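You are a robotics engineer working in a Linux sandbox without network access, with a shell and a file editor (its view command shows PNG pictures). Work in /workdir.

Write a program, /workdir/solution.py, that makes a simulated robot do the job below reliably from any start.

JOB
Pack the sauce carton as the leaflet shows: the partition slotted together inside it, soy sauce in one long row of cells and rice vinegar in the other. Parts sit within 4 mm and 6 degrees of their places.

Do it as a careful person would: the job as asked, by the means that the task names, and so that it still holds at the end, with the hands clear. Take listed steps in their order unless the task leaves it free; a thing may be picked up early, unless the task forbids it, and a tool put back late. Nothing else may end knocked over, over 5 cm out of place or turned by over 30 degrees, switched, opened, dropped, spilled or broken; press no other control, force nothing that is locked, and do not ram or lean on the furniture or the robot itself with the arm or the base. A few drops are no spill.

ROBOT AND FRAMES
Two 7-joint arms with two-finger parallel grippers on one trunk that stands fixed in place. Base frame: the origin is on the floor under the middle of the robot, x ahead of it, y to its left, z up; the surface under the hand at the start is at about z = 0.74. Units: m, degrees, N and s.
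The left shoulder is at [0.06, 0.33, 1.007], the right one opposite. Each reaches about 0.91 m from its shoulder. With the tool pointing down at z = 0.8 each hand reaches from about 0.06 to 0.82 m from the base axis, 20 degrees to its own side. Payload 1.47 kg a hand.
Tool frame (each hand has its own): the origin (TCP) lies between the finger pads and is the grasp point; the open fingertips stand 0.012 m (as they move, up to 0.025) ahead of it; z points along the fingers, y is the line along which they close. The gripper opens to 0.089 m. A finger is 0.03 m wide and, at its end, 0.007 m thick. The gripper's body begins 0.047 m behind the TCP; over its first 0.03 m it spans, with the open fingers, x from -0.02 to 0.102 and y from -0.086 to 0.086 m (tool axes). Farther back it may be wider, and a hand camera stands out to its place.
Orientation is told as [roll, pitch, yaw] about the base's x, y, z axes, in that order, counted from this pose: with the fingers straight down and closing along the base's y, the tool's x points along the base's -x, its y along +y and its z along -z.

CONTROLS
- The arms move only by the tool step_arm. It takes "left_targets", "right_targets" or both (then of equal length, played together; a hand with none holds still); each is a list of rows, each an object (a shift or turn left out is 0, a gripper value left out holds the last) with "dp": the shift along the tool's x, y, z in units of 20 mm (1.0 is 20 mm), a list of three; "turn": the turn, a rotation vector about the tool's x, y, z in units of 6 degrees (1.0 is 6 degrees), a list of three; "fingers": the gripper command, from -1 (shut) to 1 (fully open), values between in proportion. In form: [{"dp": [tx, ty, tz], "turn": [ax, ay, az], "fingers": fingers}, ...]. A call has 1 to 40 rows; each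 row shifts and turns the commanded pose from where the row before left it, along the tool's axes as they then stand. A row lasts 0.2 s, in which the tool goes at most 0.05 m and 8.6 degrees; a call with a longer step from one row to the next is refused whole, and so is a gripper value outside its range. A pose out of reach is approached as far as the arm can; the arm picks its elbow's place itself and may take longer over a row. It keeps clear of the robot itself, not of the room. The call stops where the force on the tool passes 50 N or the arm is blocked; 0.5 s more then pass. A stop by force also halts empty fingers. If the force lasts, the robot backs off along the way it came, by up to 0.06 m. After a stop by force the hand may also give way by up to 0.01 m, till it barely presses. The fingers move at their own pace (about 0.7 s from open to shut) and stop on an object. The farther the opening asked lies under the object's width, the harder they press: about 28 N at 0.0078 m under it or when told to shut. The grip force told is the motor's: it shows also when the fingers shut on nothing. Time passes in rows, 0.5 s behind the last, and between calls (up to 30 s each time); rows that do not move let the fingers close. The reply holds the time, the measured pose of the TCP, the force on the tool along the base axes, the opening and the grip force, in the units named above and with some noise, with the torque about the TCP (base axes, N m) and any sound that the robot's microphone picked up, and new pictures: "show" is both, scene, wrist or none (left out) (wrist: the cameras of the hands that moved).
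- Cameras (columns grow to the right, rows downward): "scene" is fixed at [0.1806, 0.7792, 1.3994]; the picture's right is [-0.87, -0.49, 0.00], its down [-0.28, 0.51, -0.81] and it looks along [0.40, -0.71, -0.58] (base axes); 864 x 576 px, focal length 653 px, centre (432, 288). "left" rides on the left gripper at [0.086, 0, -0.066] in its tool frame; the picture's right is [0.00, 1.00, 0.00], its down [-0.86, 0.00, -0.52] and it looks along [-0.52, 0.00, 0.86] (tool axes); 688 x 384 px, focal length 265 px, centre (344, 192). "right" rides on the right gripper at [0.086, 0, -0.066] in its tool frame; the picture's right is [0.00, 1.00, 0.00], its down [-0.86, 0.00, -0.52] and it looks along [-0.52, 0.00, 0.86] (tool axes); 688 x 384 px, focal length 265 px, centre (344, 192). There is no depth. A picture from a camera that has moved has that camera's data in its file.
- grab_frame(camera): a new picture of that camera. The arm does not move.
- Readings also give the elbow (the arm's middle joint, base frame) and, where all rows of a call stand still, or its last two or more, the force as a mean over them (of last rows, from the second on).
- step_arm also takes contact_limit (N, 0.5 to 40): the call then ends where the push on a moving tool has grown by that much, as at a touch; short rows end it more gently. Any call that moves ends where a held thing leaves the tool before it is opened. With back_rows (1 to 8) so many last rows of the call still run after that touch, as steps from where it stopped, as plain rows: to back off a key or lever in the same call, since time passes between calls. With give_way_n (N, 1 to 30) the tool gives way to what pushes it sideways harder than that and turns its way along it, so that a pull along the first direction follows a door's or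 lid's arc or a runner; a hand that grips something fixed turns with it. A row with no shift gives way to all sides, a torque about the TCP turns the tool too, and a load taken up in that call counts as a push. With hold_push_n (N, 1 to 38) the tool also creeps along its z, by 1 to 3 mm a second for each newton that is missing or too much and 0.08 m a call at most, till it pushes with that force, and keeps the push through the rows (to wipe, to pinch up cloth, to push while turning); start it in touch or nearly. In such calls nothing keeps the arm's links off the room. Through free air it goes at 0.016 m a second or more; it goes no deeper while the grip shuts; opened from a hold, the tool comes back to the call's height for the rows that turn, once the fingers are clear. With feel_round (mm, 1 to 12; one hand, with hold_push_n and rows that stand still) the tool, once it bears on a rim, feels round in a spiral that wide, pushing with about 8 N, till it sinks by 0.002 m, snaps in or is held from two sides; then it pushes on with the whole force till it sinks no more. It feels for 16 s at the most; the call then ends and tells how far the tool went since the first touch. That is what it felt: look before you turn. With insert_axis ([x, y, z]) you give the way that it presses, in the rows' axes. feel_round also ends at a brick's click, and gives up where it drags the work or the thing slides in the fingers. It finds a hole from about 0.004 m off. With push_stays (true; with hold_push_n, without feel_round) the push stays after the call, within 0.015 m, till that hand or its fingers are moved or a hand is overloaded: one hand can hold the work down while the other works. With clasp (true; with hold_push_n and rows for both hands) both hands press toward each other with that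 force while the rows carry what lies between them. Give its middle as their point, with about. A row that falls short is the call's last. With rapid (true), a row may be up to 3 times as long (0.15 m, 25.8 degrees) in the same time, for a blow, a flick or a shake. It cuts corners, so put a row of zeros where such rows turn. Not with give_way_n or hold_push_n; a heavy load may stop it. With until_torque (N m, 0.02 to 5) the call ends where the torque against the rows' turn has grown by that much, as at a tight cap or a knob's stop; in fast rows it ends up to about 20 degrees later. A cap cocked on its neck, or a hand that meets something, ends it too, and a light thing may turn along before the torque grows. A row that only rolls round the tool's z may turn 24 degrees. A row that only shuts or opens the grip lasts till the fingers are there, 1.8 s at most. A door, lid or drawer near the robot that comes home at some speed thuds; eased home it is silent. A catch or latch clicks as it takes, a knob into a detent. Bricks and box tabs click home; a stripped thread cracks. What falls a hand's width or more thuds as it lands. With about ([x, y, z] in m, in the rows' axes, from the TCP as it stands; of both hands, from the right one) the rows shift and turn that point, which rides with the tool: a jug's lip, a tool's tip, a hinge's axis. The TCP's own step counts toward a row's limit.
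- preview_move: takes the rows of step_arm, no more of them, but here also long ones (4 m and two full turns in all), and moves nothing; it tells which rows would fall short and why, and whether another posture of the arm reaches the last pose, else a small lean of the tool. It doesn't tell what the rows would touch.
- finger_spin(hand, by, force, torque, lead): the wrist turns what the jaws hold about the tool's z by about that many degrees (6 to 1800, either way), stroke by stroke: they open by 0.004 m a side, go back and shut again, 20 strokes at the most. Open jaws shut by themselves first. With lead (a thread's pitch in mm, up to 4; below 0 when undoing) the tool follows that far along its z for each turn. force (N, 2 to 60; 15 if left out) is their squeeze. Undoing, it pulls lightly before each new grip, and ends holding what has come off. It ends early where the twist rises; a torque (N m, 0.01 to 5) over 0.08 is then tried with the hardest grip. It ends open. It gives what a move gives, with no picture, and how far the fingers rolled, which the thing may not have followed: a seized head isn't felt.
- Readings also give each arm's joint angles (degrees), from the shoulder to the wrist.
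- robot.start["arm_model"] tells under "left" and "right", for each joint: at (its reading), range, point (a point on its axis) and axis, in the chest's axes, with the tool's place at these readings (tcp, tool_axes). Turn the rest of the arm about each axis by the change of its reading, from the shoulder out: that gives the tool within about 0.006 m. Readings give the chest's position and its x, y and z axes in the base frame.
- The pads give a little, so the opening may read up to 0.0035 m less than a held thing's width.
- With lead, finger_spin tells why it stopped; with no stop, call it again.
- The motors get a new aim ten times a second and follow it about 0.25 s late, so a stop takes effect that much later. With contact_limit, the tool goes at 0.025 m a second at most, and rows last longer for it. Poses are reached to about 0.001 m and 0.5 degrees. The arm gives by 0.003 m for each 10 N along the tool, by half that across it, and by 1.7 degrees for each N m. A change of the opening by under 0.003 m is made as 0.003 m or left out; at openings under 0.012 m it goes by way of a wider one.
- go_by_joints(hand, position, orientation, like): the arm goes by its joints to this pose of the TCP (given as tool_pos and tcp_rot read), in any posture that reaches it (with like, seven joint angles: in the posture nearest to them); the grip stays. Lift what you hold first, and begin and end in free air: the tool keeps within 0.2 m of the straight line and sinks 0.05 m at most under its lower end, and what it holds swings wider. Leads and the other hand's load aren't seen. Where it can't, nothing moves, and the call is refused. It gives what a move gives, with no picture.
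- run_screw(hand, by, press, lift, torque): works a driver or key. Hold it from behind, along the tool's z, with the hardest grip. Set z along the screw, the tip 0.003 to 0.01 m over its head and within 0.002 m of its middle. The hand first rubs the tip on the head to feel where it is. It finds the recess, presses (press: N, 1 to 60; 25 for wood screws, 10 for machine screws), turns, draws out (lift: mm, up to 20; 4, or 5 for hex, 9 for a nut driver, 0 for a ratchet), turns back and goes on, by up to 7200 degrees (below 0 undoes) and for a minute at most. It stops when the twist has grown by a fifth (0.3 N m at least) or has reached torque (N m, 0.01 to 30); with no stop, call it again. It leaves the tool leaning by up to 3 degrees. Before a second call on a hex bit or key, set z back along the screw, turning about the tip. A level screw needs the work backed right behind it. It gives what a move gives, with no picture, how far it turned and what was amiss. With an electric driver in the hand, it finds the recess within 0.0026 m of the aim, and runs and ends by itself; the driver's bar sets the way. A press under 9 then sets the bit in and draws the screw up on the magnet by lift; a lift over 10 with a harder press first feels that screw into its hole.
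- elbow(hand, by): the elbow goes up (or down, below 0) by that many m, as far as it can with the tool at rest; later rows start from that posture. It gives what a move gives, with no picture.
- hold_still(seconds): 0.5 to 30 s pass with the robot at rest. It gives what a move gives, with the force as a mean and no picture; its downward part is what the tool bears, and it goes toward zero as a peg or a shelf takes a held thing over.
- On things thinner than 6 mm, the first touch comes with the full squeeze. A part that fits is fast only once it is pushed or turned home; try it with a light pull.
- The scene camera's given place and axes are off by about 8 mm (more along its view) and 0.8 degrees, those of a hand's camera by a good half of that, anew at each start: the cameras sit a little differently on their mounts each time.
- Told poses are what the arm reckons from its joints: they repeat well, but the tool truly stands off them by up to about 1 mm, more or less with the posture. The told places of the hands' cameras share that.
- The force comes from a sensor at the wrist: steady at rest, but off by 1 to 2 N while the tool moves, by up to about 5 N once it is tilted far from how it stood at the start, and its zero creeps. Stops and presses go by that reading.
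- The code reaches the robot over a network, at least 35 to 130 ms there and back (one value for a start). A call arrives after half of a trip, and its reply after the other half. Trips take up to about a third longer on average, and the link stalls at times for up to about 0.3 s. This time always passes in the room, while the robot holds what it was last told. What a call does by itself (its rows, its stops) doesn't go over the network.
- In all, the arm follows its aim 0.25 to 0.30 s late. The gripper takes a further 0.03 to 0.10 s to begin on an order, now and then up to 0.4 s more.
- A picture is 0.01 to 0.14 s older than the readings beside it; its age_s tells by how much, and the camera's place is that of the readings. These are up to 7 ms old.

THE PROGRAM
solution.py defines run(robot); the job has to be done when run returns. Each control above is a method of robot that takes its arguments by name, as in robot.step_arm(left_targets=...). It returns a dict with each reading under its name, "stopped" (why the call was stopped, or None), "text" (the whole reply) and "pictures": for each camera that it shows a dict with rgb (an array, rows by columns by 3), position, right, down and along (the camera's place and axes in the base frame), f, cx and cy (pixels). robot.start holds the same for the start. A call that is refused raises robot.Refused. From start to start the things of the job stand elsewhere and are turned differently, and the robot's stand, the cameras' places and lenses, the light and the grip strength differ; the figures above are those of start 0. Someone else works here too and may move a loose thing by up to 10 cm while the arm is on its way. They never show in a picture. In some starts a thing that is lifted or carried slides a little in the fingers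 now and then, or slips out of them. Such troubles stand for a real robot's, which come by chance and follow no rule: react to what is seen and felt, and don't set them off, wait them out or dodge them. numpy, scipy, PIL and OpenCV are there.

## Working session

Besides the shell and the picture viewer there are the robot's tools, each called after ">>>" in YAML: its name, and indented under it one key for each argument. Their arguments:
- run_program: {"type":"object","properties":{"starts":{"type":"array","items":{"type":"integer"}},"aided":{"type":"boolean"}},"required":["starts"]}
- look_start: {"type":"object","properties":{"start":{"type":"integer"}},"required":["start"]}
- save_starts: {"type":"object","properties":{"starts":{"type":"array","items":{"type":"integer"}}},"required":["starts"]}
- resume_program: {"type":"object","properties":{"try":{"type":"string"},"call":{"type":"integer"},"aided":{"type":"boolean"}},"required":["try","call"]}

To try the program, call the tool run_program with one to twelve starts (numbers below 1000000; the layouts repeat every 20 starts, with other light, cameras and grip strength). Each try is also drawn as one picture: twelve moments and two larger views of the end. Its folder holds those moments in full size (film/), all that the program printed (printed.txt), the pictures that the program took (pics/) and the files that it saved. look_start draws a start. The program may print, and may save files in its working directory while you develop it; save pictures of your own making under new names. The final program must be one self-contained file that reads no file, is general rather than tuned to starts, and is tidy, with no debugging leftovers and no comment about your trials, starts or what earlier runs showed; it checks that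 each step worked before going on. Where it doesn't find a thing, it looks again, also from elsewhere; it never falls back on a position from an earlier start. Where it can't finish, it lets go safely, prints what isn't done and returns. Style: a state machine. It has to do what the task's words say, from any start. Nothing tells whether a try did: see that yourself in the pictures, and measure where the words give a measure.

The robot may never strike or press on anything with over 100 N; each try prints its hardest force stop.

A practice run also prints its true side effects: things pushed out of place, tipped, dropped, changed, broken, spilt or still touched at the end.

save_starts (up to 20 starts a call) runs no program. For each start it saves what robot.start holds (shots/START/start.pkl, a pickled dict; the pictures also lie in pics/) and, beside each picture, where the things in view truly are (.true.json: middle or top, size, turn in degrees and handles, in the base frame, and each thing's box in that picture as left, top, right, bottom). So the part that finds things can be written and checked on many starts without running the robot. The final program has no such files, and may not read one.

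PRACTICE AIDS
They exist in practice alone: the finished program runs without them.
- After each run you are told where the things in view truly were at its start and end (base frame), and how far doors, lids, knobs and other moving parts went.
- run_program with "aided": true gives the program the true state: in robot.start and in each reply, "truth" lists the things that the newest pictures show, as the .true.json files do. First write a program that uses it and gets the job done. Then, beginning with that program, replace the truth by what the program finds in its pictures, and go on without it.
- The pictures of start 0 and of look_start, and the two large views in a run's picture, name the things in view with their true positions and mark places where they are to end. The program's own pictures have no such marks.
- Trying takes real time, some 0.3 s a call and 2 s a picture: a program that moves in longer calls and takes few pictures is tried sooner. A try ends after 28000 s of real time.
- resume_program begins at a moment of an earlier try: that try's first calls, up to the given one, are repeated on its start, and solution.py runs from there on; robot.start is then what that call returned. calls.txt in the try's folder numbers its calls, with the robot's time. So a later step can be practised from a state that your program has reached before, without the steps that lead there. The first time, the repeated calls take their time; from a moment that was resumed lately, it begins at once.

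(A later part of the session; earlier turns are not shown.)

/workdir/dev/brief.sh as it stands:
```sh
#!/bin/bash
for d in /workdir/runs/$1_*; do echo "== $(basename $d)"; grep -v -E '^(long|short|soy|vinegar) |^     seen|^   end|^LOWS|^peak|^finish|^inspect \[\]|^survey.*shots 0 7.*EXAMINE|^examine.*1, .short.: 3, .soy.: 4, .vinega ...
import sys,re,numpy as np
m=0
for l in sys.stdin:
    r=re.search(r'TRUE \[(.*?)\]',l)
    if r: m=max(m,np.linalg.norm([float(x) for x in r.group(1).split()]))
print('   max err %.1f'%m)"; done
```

>>> run_program:
  starts: [255,256,257,258,259,260,261,262,263,264,265,266]

```text
start 255: the program ran to its end; ended at 549 s after 331 calls; force stops 0; side effects: none; picture: runs/048_start255/film.png
truly, at the start (base frame, m): open sauce carton middle [0.607, 0.004, 0.773], turned 87.0 degrees; long partition strip middle [0.62, 0.35, 0.795], turned -117.0 degrees; short partition strip middle [0.541, 0.326, 0.795], turned -117.0 degrees; short partition strip middle [0.705, 0.372, 0.795], turned -117.0 degrees; short partition strip middle [0.544, 0.454, 0.795], turned -117.0 degrees; soy sauce bottle middle [0.627, -0.166, 0.815], turned 94.0 degrees; soy sauce bottle middle [0.498, -0.273, 0.815], turned -68.0 degrees; soy sauce bottle middle [0.681, -0.406, 0.815], turned -156.0 degrees; soy sauce bottle middle [0.672, -0.288, 0.815], turned 78.0 degrees; rice vinegar bottle middle [0.797, -0.094, 0.815], turned 86.0 degrees; rice vinegar bottle middle [0.49, -0.145, 0.815], turned 148.0 degrees; rice vinegar bottle middle [0.483, -0.372, 0.815], turned -100.0 degrees; rice vinegar bottle middle [0.433, -0.001, 0.815], turned -173.0 degrees; strip holder middle [0.598, 0.362, 0.753], turned -117.0 degrees
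truly, at the end (base frame, m): open sauce carton middle [0.606, 0.008, 0.773], turned 86.0 degrees; long partition strip middle [0.607, 0.009, 0.789], turned 86.0 degrees; short partition strip middle [0.607, 0.008, 0.789], turned 175.0 degrees; short partition strip middle [0.603, -0.047, 0.789], turned 175.0 degrees; short partition strip middle [0.611, 0.065, 0.789], turned 176.0 degrees; soy sauce bottle middle [0.641, 0.09, 0.819], turned 115.0 degrees; soy sauce bottle middle [0.637, 0.032, 0.819], turned -43.0 degrees; soy sauce bottle middle [0.627, -0.077, 0.819], turned -125.0 degrees; soy sauce bottle middle [0.634, -0.022, 0.819], turned 103.0 degrees; rice vinegar bottle middle [0.576, -0.018, 0.819], turned 99.0 degrees; rice vinegar bottle middle [0.58, 0.037, 0.819], turned 160.0 degrees; rice vinegar bottle middle [0.571, -0.074, 0.819], turned -68.0 degrees; rice vinegar bottle middle [0.584, 0.094, 0.819], turned -176.0 degrees
The carton is packed.

start 256: the program ran to its end; ended at 543 s after 315 calls; force stops 0; side effects: none; picture: runs/048_start256/film.png
truly, at the start (base frame, m): open sauce carton middle [0.381, 0.016, 0.773], turned -149.0 degrees; long partition strip middle [0.385, 0.306, 0.795], turned -97.0 degrees; short partition strip middle [0.318, 0.256, 0.795], turned -97.0 degrees; short partition strip middle [0.456, 0.355, 0.795], turned -97.0 degrees; short partition strip middle [0.278, 0.378, 0.795], turned -97.0 degrees; soy sauce bottle middle [0.319, -0.276, 0.815], turned -179.0 degrees; soy sauce bottle middle [0.279, -0.194, 0.815], turned -14.0 degrees; soy sauce bottle middle [0.43, -0.419, 0.815], turned -19.0 degrees; rice vinegar bottle middle [0.436, -0.175, 0.815], turned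 -118.0 degrees; rice vinegar bottle middle [0.558, -0.081, 0.815], turned 88.0 degrees; rice vinegar bottle middle [0.411, -0.295, 0.815], turned -66.0 degrees; rice vinegar bottle middle [0.526, -0.153, 0.815], turned -26.0 degrees; leaflet middle [0.752, -0.02, 0.873], turned -83.0 degrees; strip holder middle [0.36, 0.309, 0.753], turned -97.0 degrees
truly, at the end (base frame, m): open sauce carton middle [0.378, 0.014, 0.773], turned -148.0 degrees; long partition strip middle [0.378, 0.015, 0.789], turned -148.0 degrees; short partition strip middle [0.378, 0.014, 0.789], turned -58.0 degrees; short partition strip middle [0.331, -0.015, 0.789], turned 122.0 degrees; short partition strip middle [0.426, 0.044, 0.789], turned -58.0 degrees; soy sauce bottle middle [0.417, 0.005, 0.819], turned -148.0 degrees; soy sauce bottle middle [0.32, -0.054, 0.819], turned 178.0 degrees; soy sauce bottle middle [0.466, 0.034, 0.819], turned -4.0 degrees; soy sauce bottle middle [0.368, -0.025, 0.819], turned 38.0 degrees; rice vinegar bottle middle [0.435, 0.082, 0.819], turned -92.0 degrees; rice vinegar bottle middle [0.387, 0.053, 0.819], turned 112.0 degrees; rice vinegar bottle middle [0.291, -0.008, 0.819], turned -17.0 degrees; rice vinegar bottle middle [0.34, 0.023, 0.819], turned 6.0 degrees; strip holder middle [0.36, 0.309, 0.753], turned -97.0 degrees
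The carton is packed.

start 257: the program ran to its end; ended at 550 s after 313 calls; force stops 0; side effects: none; picture: runs/048_start257/film.png
truly, at the start (base frame, m): open sauce carton middle [0.535, 0.081, 0.773], turned -156.0 degrees; long partition strip middle [0.618, 0.376, 0.795], turned -87.0 degrees; short partition strip middle [0.561, 0.315, 0.795], turned -87.0 degrees; short partition strip middle [0.679, 0.438, 0.795], turned -87.0 degrees; short partition strip middle [0.5, 0.427, 0.795], turned -87.0 degrees; soy sauce bottle middle [0.576, -0.076, 0.815], turned 173.0 degrees; soy sauce bottle middle [0.719, -0.043, 0.815], turned -120.0 degrees; soy sauce bottle middle [0.485, -0.298, 0.815], turned -30.0 degrees; soy sauce bottle middle [0.682, -0.278, 0.815], turned -102.0 degrees; rice vinegar bottle middle [0.49, -0.105, 0.815], turned -142.0 degrees; rice vinegar bottle middle [0.588, -0.177, 0.815], turned 178.0 degrees; rice vinegar bottle middle [0.395, -0.199, 0.815], turned -168.0 degrees; rice vinegar bottle middle [0.491, -0.384, 0.815], turned 179.0 degrees; strip holder middle [0.593, 0.375, 0.753], turned -87.0 degrees
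truly, at the end (base frame, m): open sauce carton middle [0.532, 0.08, 0.773], turned -156.0 degrees; long partition strip middle [0.533, 0.08, 0.789], turned -156.0 degrees; short partition strip middle [0.532, 0.08, 0.789], turned -67.0 degrees; short partition strip middle [0.584, 0.103, 0.789], turned 113.0 degrees; short partition strip middle [0.482, 0.057, 0.789], turned 113.0 degrees; soy sauce bottle middle [0.62, 0.089, 0.819], turned -177.0 degrees; soy sauce bottle middle [0.569, 0.066, 0.819], turned -99.0 degrees; soy sauce bottle middle [0.516, 0.043, 0.819], turned 4.0 degrees; soy sauce bottle middle [0.465, 0.021, 0.819], turned -67.0 degrees; rice vinegar bottle middle [0.599, 0.14, 0.819], turned -129.0 degrees; rice vinegar bottle middle [0.547, 0.117, 0.819], turned -157.0 degrees; rice vinegar bottle middle [0.495, 0.095, 0.819], turned -145.0 degrees; rice vinegar bottle middle [0.444, 0.072, 0.819], turned -128.0 degrees
The carton is packed.

start 258: the program ran to its end; ended at 619 s after 358 calls; force stops 0; side effects: none; picture: runs/048_start258/film.png
truly, at the start (base frame, m): open sauce carton middle [0.684, -0.082, 0.773], turned 4.0 degrees; long partition strip middle [0.672, 0.374, 0.795], turned -93.0 degrees; short partition strip middle [0.609, 0.319, 0.795], turned -93.0 degrees; short partition strip middle [0.74, 0.429, 0.795], turned -93.0 degrees; short partition strip middle [0.56, 0.438, 0.795], turned -93.0 degrees; soy sauce bottle middle [0.623, -0.457, 0.815], turned 87.0 degrees; soy sauce bottle middle [0.71, -0.193, 0.815], turned 86.0 degrees; soy sauce bottle middle [0.471, -0.032, 0.815], turned -63.0 degrees; soy sauce bottle middle [0.61, 0.089, 0.815], turned -72.0 degrees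; rice vinegar bottle middle [0.669, -0.333, 0.815], turned 71.0 degrees; rice vinegar bottle middle [0.511, 0.048, 0.815], turned -155.0 degrees; rice vinegar bottle middle [0.613, -0.242, 0.815], turned -154.0 degrees; rice vinegar bottle middle [0.741, 0.113, 0.815], turned 109.0 degrees; strip holder middle [0.647, 0.376, 0.753], turned -93.0 degrees
truly, at the end (base frame, m): open sauce carton middle [0.636, -0.085, 0.773], turned 5.0 degrees; long partition strip middle [0.637, -0.085, 0.789], turned -175.0 degrees; short partition strip middle [0.637, -0.085, 0.789], turned 96.0 degrees; short partition strip middle [0.693, -0.081, 0.789], turned 94.0 degrees; short partition strip middle [0.581, -0.09, 0.789], turned 95.0 degrees; soy sauce bottle middle [0.55, -0.064, 0.819], turned 129.0 degrees; soy sauce bottle middle [0.719, -0.05, 0.819], turned 97.0 degrees; soy sauce bottle middle [0.661, -0.054, 0.819], turned -74.0 degrees; soy sauce bottle middle [0.606, -0.06, 0.819], turned -84.0 degrees; rice vinegar bottle middle [0.555, -0.121, 0.819], turned 94.0 degrees; rice vinegar bottle middle [0.667, -0.111, 0.819], turned -175.0 degrees; rice vinegar bottle middle [0.722, -0.106, 0.819], turned -144.0 degrees; rice vinegar bottle middle [0.611, -0.116, 0.819], turned 97.0 degrees
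The carton is packed.

start 259: the program ran to its end; ended at 565 s after 320 calls; force stops 0; side effects: none; picture: runs/048_start259/film.png
truly, at the start (base frame, m): open sauce carton middle [0.35, 0.032, 0.773], turned 122.0 degrees; long partition strip middle [0.379, 0.424, 0.795], turned -86.0 degrees; short partition strip middle [0.323, 0.362, 0.795], turned -86.0 degrees; short partition strip middle [0.44, 0.486, 0.795], turned -86.0 degrees; short partition strip middle [0.261, 0.474, 0.795], turned -86.0 degrees; soy sauce bottle middle [0.347, -0.21, 0.815], turned -51.0 degrees; soy sauce bottle middle [0.252, -0.193, 0.815], turned -167.0 degrees; soy sauce bottle middle [0.457, -0.212, 0.815], turned 57.0 degrees; soy sauce bottle middle [0.518, -0.031, 0.815], turned 148.0 degrees; rice vinegar bottle middle [0.663, -0.14, 0.815], turned -172.0 degrees; rice vinegar bottle middle [0.28, -0.31, 0.815], turned 54.0 degrees; rice vinegar bottle middle [0.421, -0.303, 0.815], turned -10.0 degrees; rice vinegar bottle middle [0.549, 0.152, 0.815], turned -80.0 degrees; strip holder middle [0.354, 0.422, 0.753], turned -86.0 degrees; leaflet middle [0.743, 0.162, 0.873], turned -98.0 degrees
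truly, at the end (base frame, m): open sauce carton middle [0.349, 0.033, 0.773], turned 122.0 degrees; long partition strip middle [0.348, 0.033, 0.789], turned 122.0 degrees; short partition strip middle [0.348, 0.033, 0.789], turned -148.0 degrees; short partition strip middle [0.319, 0.08, 0.789], turned -148.0 degrees; short partition strip middle [0.378, -0.014, 0.789], turned -148.0 degrees; soy sauce bottle middle [0.358, 0.071, 0.819], turned -20.0 degrees; soy sauce bottle middle [0.387, 0.025, 0.819], turned -156.0 degrees; soy sauce bottle middle [0.417, -0.025, 0.819], turned 82.0 degrees; soy sauce bottle middle [0.327, 0.12, 0.819], turned 174.0 degrees; rice vinegar bottle middle [0.37, -0.053, 0.819], turned -148.0 degrees; rice vinegar bottle middle [0.34, -0.006, 0.819], turned 97.0 degrees; rice vinegar bottle middle [0.311, 0.042, 0.819], turned 43.0 degrees; rice vinegar bottle middle [0.28, 0.091, 0.819], turned -63.0 degrees; strip holder middle [0.354, 0.422, 0.753], turned -86.0 degrees
The carton is packed.

start 260: the program ran to its end; ended at 617 s after 359 calls; force stops 0; side effects: none; picture: runs/048_start260/film.png
truly, at the start (base frame, m): open sauce carton middle [0.552, 0.093, 0.773], turned -92.0 degrees; long partition strip middle [0.558, 0.373, 0.795], turned -84.0 degrees; short partition strip middle [0.504, 0.309, 0.795], turned -84.0 degrees; short partition strip middle [0.616, 0.437, 0.795], turned -84.0 degrees; short partition strip middle [0.437, 0.419, 0.795], turned -84.0 degrees; soy sauce bottle middle [0.683, 0.085, 0.815], turned 11.0 degrees; soy sauce bottle middle [0.597, -0.27, 0.815], turned 43.0 degrees; soy sauce bottle middle [0.388, -0.099, 0.815], turned -134.0 degrees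; soy sauce bottle middle [0.428, 0.098, 0.815], turned -21.0 degrees; rice vinegar bottle middle [0.677, -0.181, 0.815], turned 83.0 degrees; rice vinegar bottle middle [0.51, -0.094, 0.815], turned 28.0 degrees; rice vinegar bottle middle [0.709, -0.288, 0.815], turned -13.0 degrees; rice vinegar bottle middle [0.627, -0.071, 0.815], turned 166.0 degrees; strip holder middle [0.533, 0.37, 0.753], turned -84.0 degrees
truly, at the end (base frame, m): open sauce carton middle [0.553, 0.097, 0.773], turned -92.0 degrees; long partition strip middle [0.553, 0.096, 0.789], turned 88.0 degrees; short partition strip middle [0.553, 0.096, 0.789], turned -2.0 degrees; short partition strip middle [0.554, 0.152, 0.789], turned 178.0 degrees; short partition strip middle [0.551, 0.04, 0.789], turned 178.0 degrees; soy sauce bottle middle [0.582, 0.124, 0.819], turned 18.0 degrees; soy sauce bottle middle [0.579, 0.011, 0.819], turned 70.0 degrees; soy sauce bottle middle [0.58, 0.068, 0.819], turned -133.0 degrees; soy sauce bottle middle [0.583, 0.18, 0.819], turned -10.0 degrees; rice vinegar bottle middle [0.523, 0.07, 0.819], turned 111.0 degrees; rice vinegar bottle middle [0.525, 0.125, 0.819], turned 45.0 degrees; rice vinegar bottle middle [0.522, 0.014, 0.819], turned 20.0 degrees; rice vinegar bottle middle [0.527, 0.181, 0.819], turned -172.0 degrees; strip holder middle [0.533, 0.37, 0.753], turned -84.0 degrees
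CARRY: the right arm did not get to its pose: stopped in row 7 (right hand): the held thing left the tool; the commanded pose is now the measured one
The carton is packed.

start 261: the program ran to its end; ended at 675 s after 380 calls; force stops 0; side effects: none; picture: runs/048_start261/film.png
truly, at the start (base frame, m): open sauce carton middle [0.627, 0.09, 0.773], turned 77.0 degrees; long partition strip middle [0.562, 0.368, 0.795], turned -92.0 degrees; short partition strip middle [0.5, 0.311, 0.795], turned -92.0 degrees; short partition strip middle [0.629, 0.424, 0.795], turned -92.0 degrees; short partition strip middle [0.449, 0.429, 0.795], turned -92.0 degrees; soy sauce bottle middle [0.482, -0.005, 0.815], turned 28.0 degrees; soy sauce bottle middle [0.472, -0.266, 0.815], turned -9.0 degrees; soy sauce bottle middle [0.593, -0.191, 0.815], turned 25.0 degrees; soy sauce bottle middle [0.415, -0.407, 0.815], turned 141.0 degrees; rice vinegar bottle middle [0.563, -0.108, 0.815], turned 3.0 degrees; rice vinegar bottle middle [0.818, -0.315, 0.815], turned 178.0 degrees; rice vinegar bottle middle [0.661, -0.271, 0.815], turned 98.0 degrees; rice vinegar bottle middle [0.71, -0.144, 0.815], turned 57.0 degrees; strip holder middle [0.537, 0.368, 0.753], turned -92.0 degrees; leaflet middle [0.86, 0.166, 0.873], turned -97.0 degrees
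truly, at the end (base frame, m): open sauce carton middle [0.628, 0.092, 0.773], turned 77.0 degrees; long partition strip middle [0.629, 0.093, 0.789], turned 78.0 degrees; short partition strip middle [0.629, 0.093, 0.789], turned 168.0 degrees; short partition strip middle [0.617, 0.038, 0.789], turned 168.0 degrees; short partition strip middle [0.641, 0.148, 0.789], turned 167.0 degrees; soy sauce bottle middle [0.675, 0.169, 0.819], turned 30.0 degrees; soy sauce bottle middle [0.65, 0.059, 0.819], turned 11.0 degrees; soy sauce bottle middle [0.662, 0.114, 0.819], turned 47.0 degrees; soy sauce bottle middle [0.637, 0.004, 0.819], turned -177.0 degrees; rice vinegar bottle middle [0.619, 0.181, 0.819], turned 22.0 degrees; rice vinegar bottle middle [0.582, 0.017, 0.819], turned -149.0 degrees; rice vinegar bottle middle [0.595, 0.07, 0.819], turned 130.0 degrees; rice vinegar bottle middle [0.608, 0.127, 0.819], turned 81.0 degrees; strip holder middle [0.537, 0.368, 0.753], turned -92.0 degrees
The carton is packed.

start 262: the program ran to its end; ended at 518 s after 314 calls; force stops 0; side effects: none; picture: runs/048_start262/film.png
truly, at the start (base frame, m): open sauce carton middle [0.39, -0.095, 0.773], turned -143.0 degrees; long partition strip middle [0.522, 0.23, 0.795], turned -75.0 degrees; short partition strip middle [0.478, 0.158, 0.795], turned -75.0 degrees; short partition strip middle [0.569, 0.302, 0.795], turned -75.0 degrees; short partition strip middle [0.395, 0.256, 0.795], turned -75.0 degrees; soy sauce bottle middle [0.565, -0.191, 0.815], turned 21.0 degrees; soy sauce bottle middle [0.518, -0.344, 0.815], turned -7.0 degrees; soy sauce bottle middle [0.353, -0.499, 0.815], turned -174.0 degrees; soy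 sauce bottle middle [0.41, -0.327, 0.815], turned -170.0 degrees; rice vinegar bottle middle [0.651, -0.332, 0.815], turned -94.0 degrees; rice vinegar bottle middle [0.427, -0.526, 0.815], turned -91.0 degrees; rice vinegar bottle middle [0.571, -0.49, 0.815], turned 61.0 degrees; rice vinegar bottle middle [0.296, -0.343, 0.815], turned 146.0 degrees; strip holder middle [0.497, 0.223, 0.753], turned -75.0 degrees; leaflet middle [0.795, -0.084, 0.873], turned -92.0 degrees
truly, at the end (base frame, m): open sauce carton middle [0.386, -0.098, 0.773], turned -143.0 degrees; long partition strip middle [0.386, -0.099, 0.789], turned 37.0 degrees; short partition strip middle [0.386, -0.098, 0.789], turned -53.0 degrees; short partition strip middle [0.431, -0.065, 0.789], turned -53.0 degrees; short partition strip middle [0.341, -0.132, 0.789], turned -53.0 degrees; soy sauce bottle middle [0.47, -0.069, 0.819], turned 39.0 degrees; soy sauce bottle middle [0.381, -0.139, 0.819], turned 25.0 degrees; soy sauce bottle middle [0.336, -0.172, 0.819], turned -114.0 degrees; soy sauce bottle middle [0.426, -0.105, 0.819], turned -139.0 degrees; rice vinegar bottle middle [0.393, -0.059, 0.819], turned -54.0 degrees; rice vinegar bottle middle [0.348, -0.093, 0.819], turned -23.0 degrees; rice vinegar bottle middle [0.302, -0.127, 0.819], turned 119.0 degrees; rice vinegar bottle middle [0.436, -0.026, 0.819], turned -171.0 degrees
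The carton is packed.

start 263: the program ran to its end; ended at 641 s after 378 calls; force stops 0; side effects: none; picture: runs/048_start263/film.png
truly, at the start (base frame, m): open sauce carton middle [0.593, 0.008, 0.773], turned -100.0 degrees; long partition strip middle [0.56, 0.354, 0.795], turned -67.0 degrees; short partition strip middle [0.527, 0.277, 0.795], turned -67.0 degrees; short partition strip middle [0.597, 0.432, 0.795], turned -67.0 degrees; short partition strip middle [0.431, 0.363, 0.795], turned -67.0 degrees; soy sauce bottle middle [0.396, -0.247, 0.815], turned 0.0 degrees; soy sauce bottle middle [0.764, -0.321, 0.815], turned 154.0 degrees; soy sauce bottle middle [0.465, -0.124, 0.815], turned 106.0 degrees; soy sauce bottle middle [0.446, -0.33, 0.815], turned -109.0 degrees; rice vinegar bottle middle [0.71, -0.464, 0.815], turned -9.0 degrees; rice vinegar bottle middle [0.402, 0.004, 0.815], turned -128.0 degrees; rice vinegar bottle middle [0.6, -0.214, 0.815], turned -173.0 degrees; rice vinegar bottle middle [0.451, -0.489, 0.815], turned -136.0 degrees
truly, at the end (base frame, m): open sauce carton middle [0.594, 0.012, 0.773], turned -100.0 degrees; long partition strip middle [0.595, 0.012, 0.789], turned -99.0 degrees; short partition strip middle [0.595, 0.012, 0.789], turned -10.0 degrees; short partition strip middle [0.604, 0.067, 0.789], turned -8.0 degrees; short partition strip middle [0.585, -0.043, 0.789], turned -9.0 degrees; soy sauce bottle middle [0.627, 0.035, 0.819], turned 19.0 degrees; soy sauce bottle middle [0.609, -0.076, 0.819], turned 178.0 degrees; soy sauce bottle middle [0.636, 0.09, 0.819], turned 116.0 degrees; soy sauce bottle middle [0.617, -0.021, 0.819], turned -80.0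 degrees; rice vinegar bottle middle [0.582, 0.1, 0.819], turned -132.0 degrees; rice vinegar bottle middle [0.572, 0.044, 0.819], turned -151.0 degrees; rice vinegar bottle middle [0.552, -0.066, 0.819], turned -86.0 degrees; strip holder middle [0.537, 0.344, 0.753], turned -67.0 degrees
CARRY: the right arm did not get to its pose: stopped in row 4 (right hand): the held thing left the tool; the commanded pose is now the measured one
The carton is packed.

start 264: the program ran to its end; ended at 533 s after 313 calls; force stops 0; side effects: none; picture: runs/048_start264/film.png
truly, at the start (base frame, m): open sauce carton middle [0.578, 0.069, 0.773], turned -90.0 degrees; long partition strip middle [0.576, 0.372, 0.795], turned -82.0 degrees; short partition strip middle [0.525, 0.307, 0.795], turned -82.0 degrees; short partition strip middle [0.633, 0.438, 0.795], turned -82.0 degrees; short partition strip middle [0.454, 0.414, 0.795], turned -82.0 degrees; soy sauce bottle middle [0.444, 0.006, 0.815], turned 115.0 degrees; soy sauce bottle middle [0.702, -0.224, 0.815], turned -2.0 degrees; soy sauce bottle middle [0.516, -0.166, 0.815], turned 119.0 degrees; soy sauce bottle middle [0.61, -0.134, 0.815], turned 41.0 degrees; rice vinegar bottle middle [0.869, -0.349, 0.815], turned -131.0 degrees; rice vinegar bottle middle [0.702, 0.023, 0.815], turned 142.0 degrees; rice vinegar bottle middle [0.432, -0.085, 0.815], turned 142.0 degrees; rice vinegar bottle middle [0.716, -0.076, 0.815], turned 145.0 degrees; leaflet middle [0.894, 0.013, 0.873], turned -80.0 degrees; strip holder middle [0.552, 0.369, 0.753], turned -82.0 degrees
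truly, at the end (base frame, m): open sauce carton middle [0.579, 0.073, 0.773], turned -90.0 degrees; long partition strip middle [0.579, 0.074, 0.789], turned 90.0 degrees; short partition strip middle [0.579, 0.074, 0.789], turned 0.0 degrees; short partition strip middle [0.58, 0.13, 0.789], turned 180.0 degrees; short partition strip middle [0.579, 0.018, 0.789], turned 180.0 degrees; soy sauce bottle middle [0.607, 0.157, 0.819], turned 115.0 degrees; soy sauce bottle middle [0.607, -0.012, 0.819], turned 19.0 degrees; soy sauce bottle middle [0.608, 0.045, 0.819], turned 133.0 degrees; soy sauce bottle middle [0.607, 0.101, 0.819], turned 59.0 degrees; rice vinegar bottle middle [0.55, -0.01, 0.819], turned -97.0 degrees; rice vinegar bottle middle [0.551, 0.158, 0.819], turned 158.0 degrees; rice vinegar bottle middle [0.55, 0.046, 0.819], turned 146.0 degrees; rice vinegar bottle middle [0.552, 0.102, 0.819], turned 165.0 degrees; strip holder middle [0.551, 0.369, 0.753], turned -82.0 degrees
The carton is packed.

start 265: the program ran to its end; ended at 725 s after 420 calls; force stops 0; side effects: none; picture: runs/048_start265/film.png
truly, at the start (base frame, m): open sauce carton middle [0.656, 0.025, 0.773], turned -11.0 degrees; long partition strip middle [0.645, 0.254, 0.795], turned -87.0 degrees; short partition strip middle [0.588, 0.193, 0.795], turned -87.0 degrees; short partition strip middle [0.707, 0.315, 0.795], turned -87.0 degrees; short partition strip middle [0.527, 0.306, 0.795], turned -87.0 degrees; soy sauce bottle middle [0.675, -0.556, 0.815], turned 150.0 degrees; soy sauce bottle middle [0.491, -0.511, 0.815], turned 140.0 degrees; soy sauce bottle middle [0.89, -0.286, 0.815], turned 138.0 degrees; soy sauce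 bottle middle [0.471, 0.013, 0.815], turned 143.0 degrees; rice vinegar bottle middle [0.729, -0.323, 0.815], turned 137.0 degrees; rice vinegar bottle middle [0.538, -0.333, 0.815], turned -112.0 degrees; rice vinegar bottle middle [0.655, -0.13, 0.815], turned 27.0 degrees; rice vinegar bottle middle [0.637, -0.306, 0.815], turned -48.0 degrees; strip holder middle [0.62, 0.252, 0.753], turned -87.0 degrees
truly, at the end (base frame, m): open sauce carton middle [0.63, 0.03, 0.773], turned -11.0 degrees; long partition strip middle [0.631, 0.03, 0.789], turned -11.0 degrees; short partition strip middle [0.631, 0.029, 0.789], turned -101.0 degrees; short partition strip middle [0.576, 0.04, 0.789], turned 79.0 degrees; short partition strip middle [0.686, 0.019, 0.789], turned -101.0 degrees; soy sauce bottle middle [0.552, 0.073, 0.819], turned -150.0 degrees; soy sauce bottle middle [0.609, 0.063, 0.819], turned -162.0 degrees; soy sauce bottle middle [0.663, 0.052, 0.819], turned 167.0 degrees; soy sauce bottle middle [0.718, 0.043, 0.819], turned 133.0 degrees; rice vinegar bottle middle [0.598, 0.007, 0.819], turned 168.0 degrees; rice vinegar bottle middle [0.542, 0.017, 0.819], turned -76.0 degrees; rice vinegar bottle middle [0.708, -0.013, 0.819], turned 35.0 degrees; rice vinegar bottle middle [0.653, -0.004, 0.819], turned -22.0 degrees
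The carton is packed.

start 266: the program ran to its end; ended at 530 s after 319 calls; force stops 0; side effects: none; picture: runs/048_start266/film.png
truly, at the start (base frame, m): open sauce carton middle [0.473, -0.037, 0.773], turned -1.0 degrees; long partition strip middle [0.54, 0.362, 0.795], turned -88.0 degrees; short partition strip middle [0.482, 0.302, 0.795], turned -88.0 degrees; short partition strip middle [0.603, 0.422, 0.795], turned -88.0 degrees; short partition strip middle [0.423, 0.416, 0.795], turned -88.0 degrees; soy sauce bottle middle [0.378, 0.163, 0.815], turned -126.0 degrees; soy sauce bottle middle [0.589, -0.318, 0.815], turned -21.0 degrees; soy sauce bottle middle [0.423, -0.45, 0.815], turned 169.0 degrees; soy sauce bottle middle [0.547, -0.181, 0.815], turned -70.0 degrees; rice vinegar bottle middle [0.387, -0.16, 0.815], turned -109.0 degrees; rice vinegar bottle middle [0.643, 0.073, 0.815], turned 175.0 degrees; rice vinegar bottle middle [0.647, -0.178, 0.815], turned -86.0 degrees; rice vinegar bottle middle [0.521, -0.429, 0.815], turned -89.0 degrees; strip holder middle [0.515, 0.361, 0.753], turned -88.0 degrees; leaflet middle [0.832, 0.01, 0.873], turned -86.0 degrees
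truly, at the end (base frame, m): open sauce carton middle [0.47, -0.036, 0.773], turned -1.0 degrees; long partition strip middle [0.469, -0.037, 0.789], turned 179.0 degrees; short partition strip middle [0.469, -0.037, 0.789], turned -91.0 degrees; short partition strip middle [0.414, -0.036, 0.789], turned 89.0 degrees; short partition strip middle [0.526, -0.037, 0.789], turned 89.0 degrees; soy sauce bottle middle [0.499, -0.009, 0.819], turned -147.0 degrees; soy sauce bottle middle [0.443, -0.008, 0.819], turned 17.0 degrees; soy sauce bottle middle [0.387, -0.008, 0.819], turned -128.0 degrees; soy sauce bottle middle [0.556, -0.009, 0.819], turned -53.0 degrees; rice vinegar bottle middle [0.555, -0.066, 0.819], turned -108.0 degrees; rice vinegar bottle middle [0.498, -0.066, 0.819], turned 172.0 degrees; rice vinegar bottle middle [0.442, -0.065, 0.819], turned -66.0 degrees; rice vinegar bottle middle [0.384, -0.064, 0.819], turned -38.0 degrees; strip holder middle [0.515, 0.361, 0.753], turned -88.0 degrees
The carton is packed.
```

```bash
cd /workdir; cat dev/build.sh; ls; dev/brief.sh 048 2>&1 | tail -60
```

```text
#!/bin/bash
cd /workdir; cat dev/src/*.py > /tmp/final.py
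if [ "$1" == final ]; then cp /tmp/final.py solution.py; else cat /tmp/final.py dev/wrap.py $2 > solution.py; fi
python3 -m pyflakes /tmp/final.py 2>/dev/null; python3 -c "import ast;ast.parse(open('solution.py').read())"; wc -l solution.py
dev
pics
runs
shots
solution.py
start0
    stand looks 7
   max err 0.0
== 048_start256
   max err 0.0
== 048_start257
    carry slide 1.7 tilt 0.0 score 0.78 INSERT shot 47
    carry slide 7.0 tilt 0.0 score 0.69 INSERT shot 62
    carry slide 3.0 tilt 0.0 score 0.77 INSERT shot 67
    carry slide 4.5 tilt 0.0 score 0.85 INSERT shot 72
   max err 0.0
== 048_start258
choose -> PULL_CARTON t 89.7 []
pull_carton -> SURVEY t 112.5 []
survey t 147.6 cpu 3.6 shots 17 24 carton (array([ 0.638, -0.084]), 5) {'long': 1, 'short': 3, 'soy': 4, 'vinegar': 4} packed 0 lying 0 twist []  -> EXAMINE
   max err 0.0
== 048_start259
   max err 0.0
== 048_start260
    stand looks 5
      stop: stopped in row 7 (right hand): the held thing left the tool; the commanded pose is now the measured one
       ['heard: thud']
  !! carry t=287.4 call 164 shot 43: Setback('the right arm did not get to its pose: stopped in row 7 (right hand): the held thing left the tool; the commanded pose is no
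recover -> SURVEY t 291.4 []
survey t 328.3 cpu 3.7 shots 44 51 carton (array([0.553, 0.097]), -92) {'long': 0, 'short': 0, 'soy': 3, 'vinegar': 4} packed 4 lying 0 twist [0, 0, 0]  -> EXAMINE
examine t 345.6 cpu 3.6 shots 52 54 carton (array([0.553, 0.097]), -92) {'long': 0, 'short': 0, 'soy': 4, 'vinegar': 4} packed 4 lying 0 twist [0, 0, 0]  -> CHOOSE
    carry slide 3.3 tilt 0.0 score 0.87 INSERT shot 68
   max err 0.0
== 048_start261
    carry slide 3.5 tilt 0.0 score 0.94 INSERT shot 19
    stand looks 5
    carry slide 20.5 tilt 0.0 score 0.95 INSERT shot 34
survey t 262.7 cpu 3.6 shots 35 42 carton (array([0.627, 0.092]), -103) {'long': 0, 'short': 2, 'soy': 4, 'vinegar': 4} packed 2 lying 0 twist [0]  -> EXAMINE
examine t 297.7 cpu 4.0 shots 43 47 carton (array([0.628, 0.092]), -103) {'long': 0, 'short': 2, 'soy': 4, 'vinegar': 4} packed 2 lying 0 twist [0]  -> CHOOSE
    carry slide 4.6 tilt 0.0 score 0.77 INSERT shot 61
    carry slide 2.2 tilt 0.0 score 0.73 INSERT shot 71
   max err 0.0
== 048_start262
   max err 0.0
== 048_start263
    carry slide 6.5 tilt -0.2 score 0.96 INSERT shot 19
    stand looks 9
    carry slide 4.2 tilt -0.2 score 0.96 INSERT shot 43
    carry slide 2.5 tilt 0.0 score 0.83 INSERT shot 73
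      stop: stopped in row 4 (right hand): the held thing left the tool; the commanded pose is now the measured one
  !! carry t=492.6 call 298 shot 77: Setback('the right arm did not get to its pose: stopped in row 4 (right hand): the held thing left the tool; the commanded pose is no
recover -> SURVEY t 496.6 []
survey t 528.0 cpu 3.6 shots 78 85 carton (array([0.594, 0.012]), -100) {'long': 0, 'short': 0, 'soy': 0, 'vinegar': 1} packed 10 lying 0 twist [0, 0, 3]  -> EXAMINE
examine t 546.1 cpu 3.4 shots 86 88 carton (array([0.594, 0.012]), -100) {'long': 0, 'short': 0, 'soy': 0, 'vinegar': 2} packed 10 lying 0 twist [0, 0, 1]  -> CHOOSE
   max err 0.0
== 048_start264
   max err 0.0
== 048_start265
choose -> PULL_CARTON t 88.9 []
pull_carton -> SURVEY t 111.2 []
survey t 147.8 cpu 3.6 shots 17 24 carton (array([0.633, 0.029]), -11) {'long': 1, 'short': 3, 'soy': 4, 'vinegar': 4} packed 0 lying 0 twist []  -> EXAMINE
    stand looks 21
   max err 0.0
== 048_start266
    stand looks 5
   max err 0.0
```

```bash
cd /workdir; ls runs | tail -14; ls runs/048_start263 runs/048_start263/film; dev/build.sh final; grep -n "open(\|pickle\|np.load\|np.save\|imwrite\|truth" solution.py; grep -n "print(" solution.py
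```

```text
047_start253
047_start254
048_start255
048_start256
048_start257
048_start258
048_start259
048_start260
048_start261
048_start262
048_start263
048_start264
048_start265
048_start266
runs/048_start263:
calls.txt
film
film.png
log.txt
pics
printed.txt
shots.pkl
solution.py

runs/048_start263/film:
00_0s.png
01_24s.png
02_61s.png
03_87s.png
04_116s.png
05_161s.png
06_202s.png
07_282s.png
08_352s.png
09_433s.png
10_596s.png
11_641s.png
2364 solution.py
1435:    def lay_in_the_open(part):
1449:                            (lay_in_the_open(part) for part in fallen),
1574:    def is_open(self, world, margin):
1624:        return (way for way in sorted(ways, key=Rescue.cost) if way.is_open(world, margin))
1726:                print(f"{state.name}: {setback}")
2288:            print(f"CHECK: the {NAMES[part.kind]} is off its place")
2348:                print(f"FINISH: {setback}")
2351:        print("Not done: " + "; ".join(self.faults) if self.faults else "The carton is packed.")
```

View /workdir/runs/048_start263/film/11_641s.png

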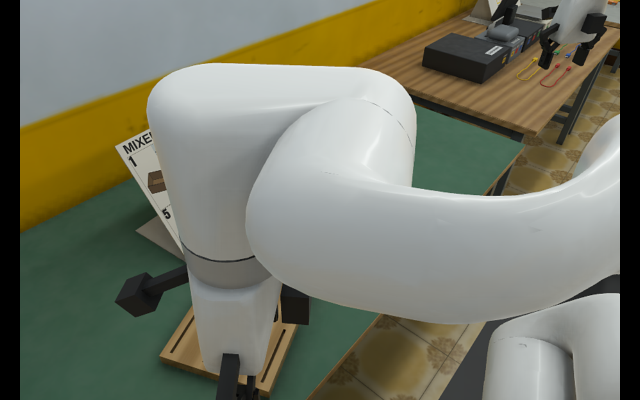

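View /workdir/runs/048_start263/film.png

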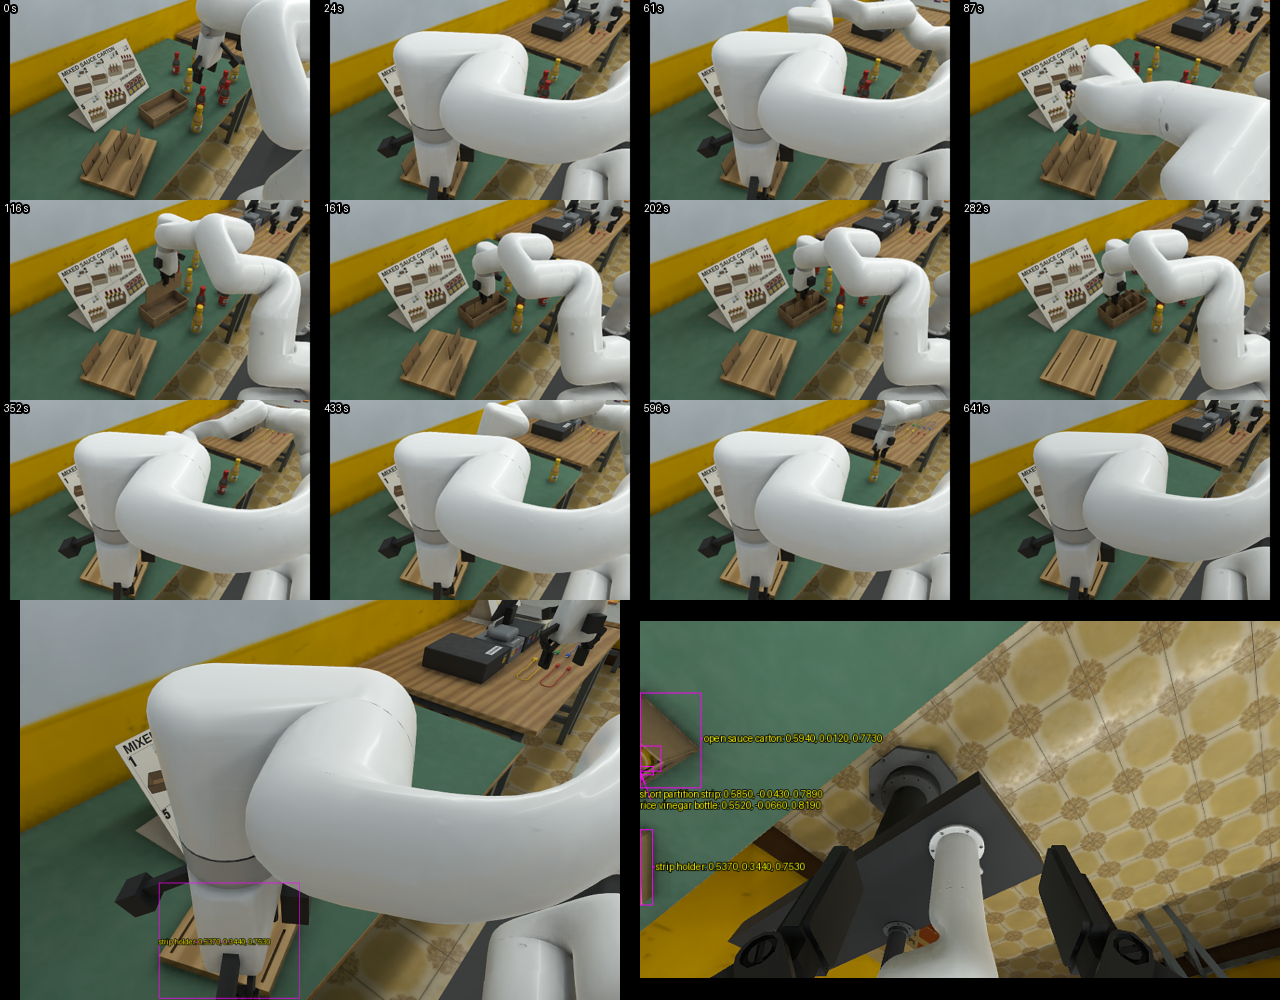

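```bash
cd /workdir; ls runs/048_start263/pics | tail -8; cat runs/048_start263/printed.txt | tail -30; sed -n 2260,2364p solution.py
```

```text
415_right.json
415_right.png
417_right.json
417_right.png
419_right.json
419_right.png
422_right.json
422_right.png
CARRY: the right arm did not get to its pose: stopped in row 4 (right hand): the held thing left the tool; the commanded pose is now the measured one
The carton is packed.

    def press_home(self, arm):
        """Press lightly on the crossing, and feel that the short strip is all the way down."""
        arm.set_fingers(0.0)
        above = arm.aim
        flush = above.shifted((PARTITION_TOP - lowest(moved_balls(above.frame, gripper_balls(0.0)))) * UP)
        for force in (3.0, 10.0):
            arm.go(flush.shifted(-0.004 * UP), touch=force)
            proud = arm.tool.p[2] - flush.p[2]
            if proud < 0.003:
                break
        arm.go(above, speed=0.08, opening=0.030)
        if proud >= 0.003:
            raise Setback("the short strip does not go all the way down")

    def check(self):
        part, seat = self.job.part, self.job.seat
        view = self.job.arm.look()
        self.check_carton(view)
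        part.frame = seat.frame(self.world.carton)
        frame = sight([view], part, self.hulls(part), 8)
        if not frame:
            raise Setback(f"the {NAMES[part.kind]} does not stand where it was put")
        part.frame = frame
        if self.is_seated(part, seat) or part.kind == "short" or self.tries["reseat"] == 2:
            part.seat = seat
            self.tries.clear()
        else:
            print(f"CHECK: the {NAMES[part.kind]} is off its place")
            self.tries["reseat"] += 1
        self.check_bystanders(view)
        return State.CHOOSE

    def is_seated(self, part, seat):
        place = seat.frame(self.world.carton)
        turn = abs(wrap(part.frame.yaw - place.yaw, 180)) if part.is_strip else 0.0
        return gap(part.frame.p, place.p) < PLACE_TOLERANCE and turn < TURN_TOLERANCE

    # ---- Setbacks and the end ------------------------------------------------------
    def recover(self):
        arm = self.arm
        arm.wait(1.5)
        self.rounds = 0
        if self.rescue:
            self.give_up_rescue()
            arm = self.arm
        if self.grip and not self.is_holding():
            self.grip, self.lost_at = None, self.job.arm.tool.p
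        if not self.load(arm) and self.job and arm is self.job.arm and arm.read("grasp_force") > 10:
            arm.set_fingers(jaw_width(self.job.part, self.job.held))
        if arm.is_twisted():
            with suppress(Setback):
                arm.go(arm.aim.at_height(1.15), speed=0.08)
            arm.straighten()
        arm.go(highest(arm, arm.aim, 1.0), speed=0.08)
        arm.raise_elbow()
        if self.setbacks <= MAX_SETBACKS and (not self.grip or isinstance(self.setback, Moved)):
            return State.SURVEY
        if not self.grip:
            return State.FINISH
        self.grip.failures += 1
        if self.grip.failures >= 2 or self.setbacks > MAX_SETBACKS:
            self.turn_back()
        return State.CARRY

    def inspect(self):
        """Look over the full carton. A bottle that stands off its place is put in anew."""
        world = self.world
        views = self.look_at(self.arm, world.carton.p + STRIP_HEIGHT * UP, INSPECTION_VIEWS)
        if not self.refit_carton(views, 6):
            self.alarm("the carton has moved")
        self.inspections += 1
        self.faults = []
        for part in world.packed():
            frame = sight(views, part, self.hulls(part), 6) or (part.is_strip and part.frame)
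            if frame and self.is_seated(Part(part.kind, frame), part.seat):
                continue
            if frame and not part.is_strip and self.inspections < 3:
                part.frame, part.seat = frame, None
                return State.CHOOSE
            self.faults.append(f"a {NAMES[part.kind]} is not seen in its place")
        return State.FINISH

    def finish(self):
        for step in (self.let_go, *(lambda arm=arm: self.rest(arm) for arm in self.arms)):
            try:
                step()
            except (Setback, self.robot.Refused) as setback:
                print(f"FINISH: {setback}")
        left = [NAMES[seat.kind] for seat in self.world.open_seats()]
        self.faults += [f"{left.count(name)} x {name} not packed" for name in NAMES.values() if name in left]
        print("Not done: " + "; ".join(self.faults) if self.faults else "The carton is packed.")
        return State.DONE

    def let_go(self):
        """Set down what is still held, straight below, and open the fingers."""
        if self.grip:
            arm, grip, self.grip = self.job.arm, self.grip, None
            arm.go(arm.aim.shifted((TABLE - (arm.tool @ grip.held).p[2]) * UP), touch=3.0)
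            arm.set_fingers(jaw_width(grip.part, grip.held))
            arm.go(highest(arm, arm.aim, 1.0), speed=0.08)


def run(robot):
    Packer(robot).run()
```

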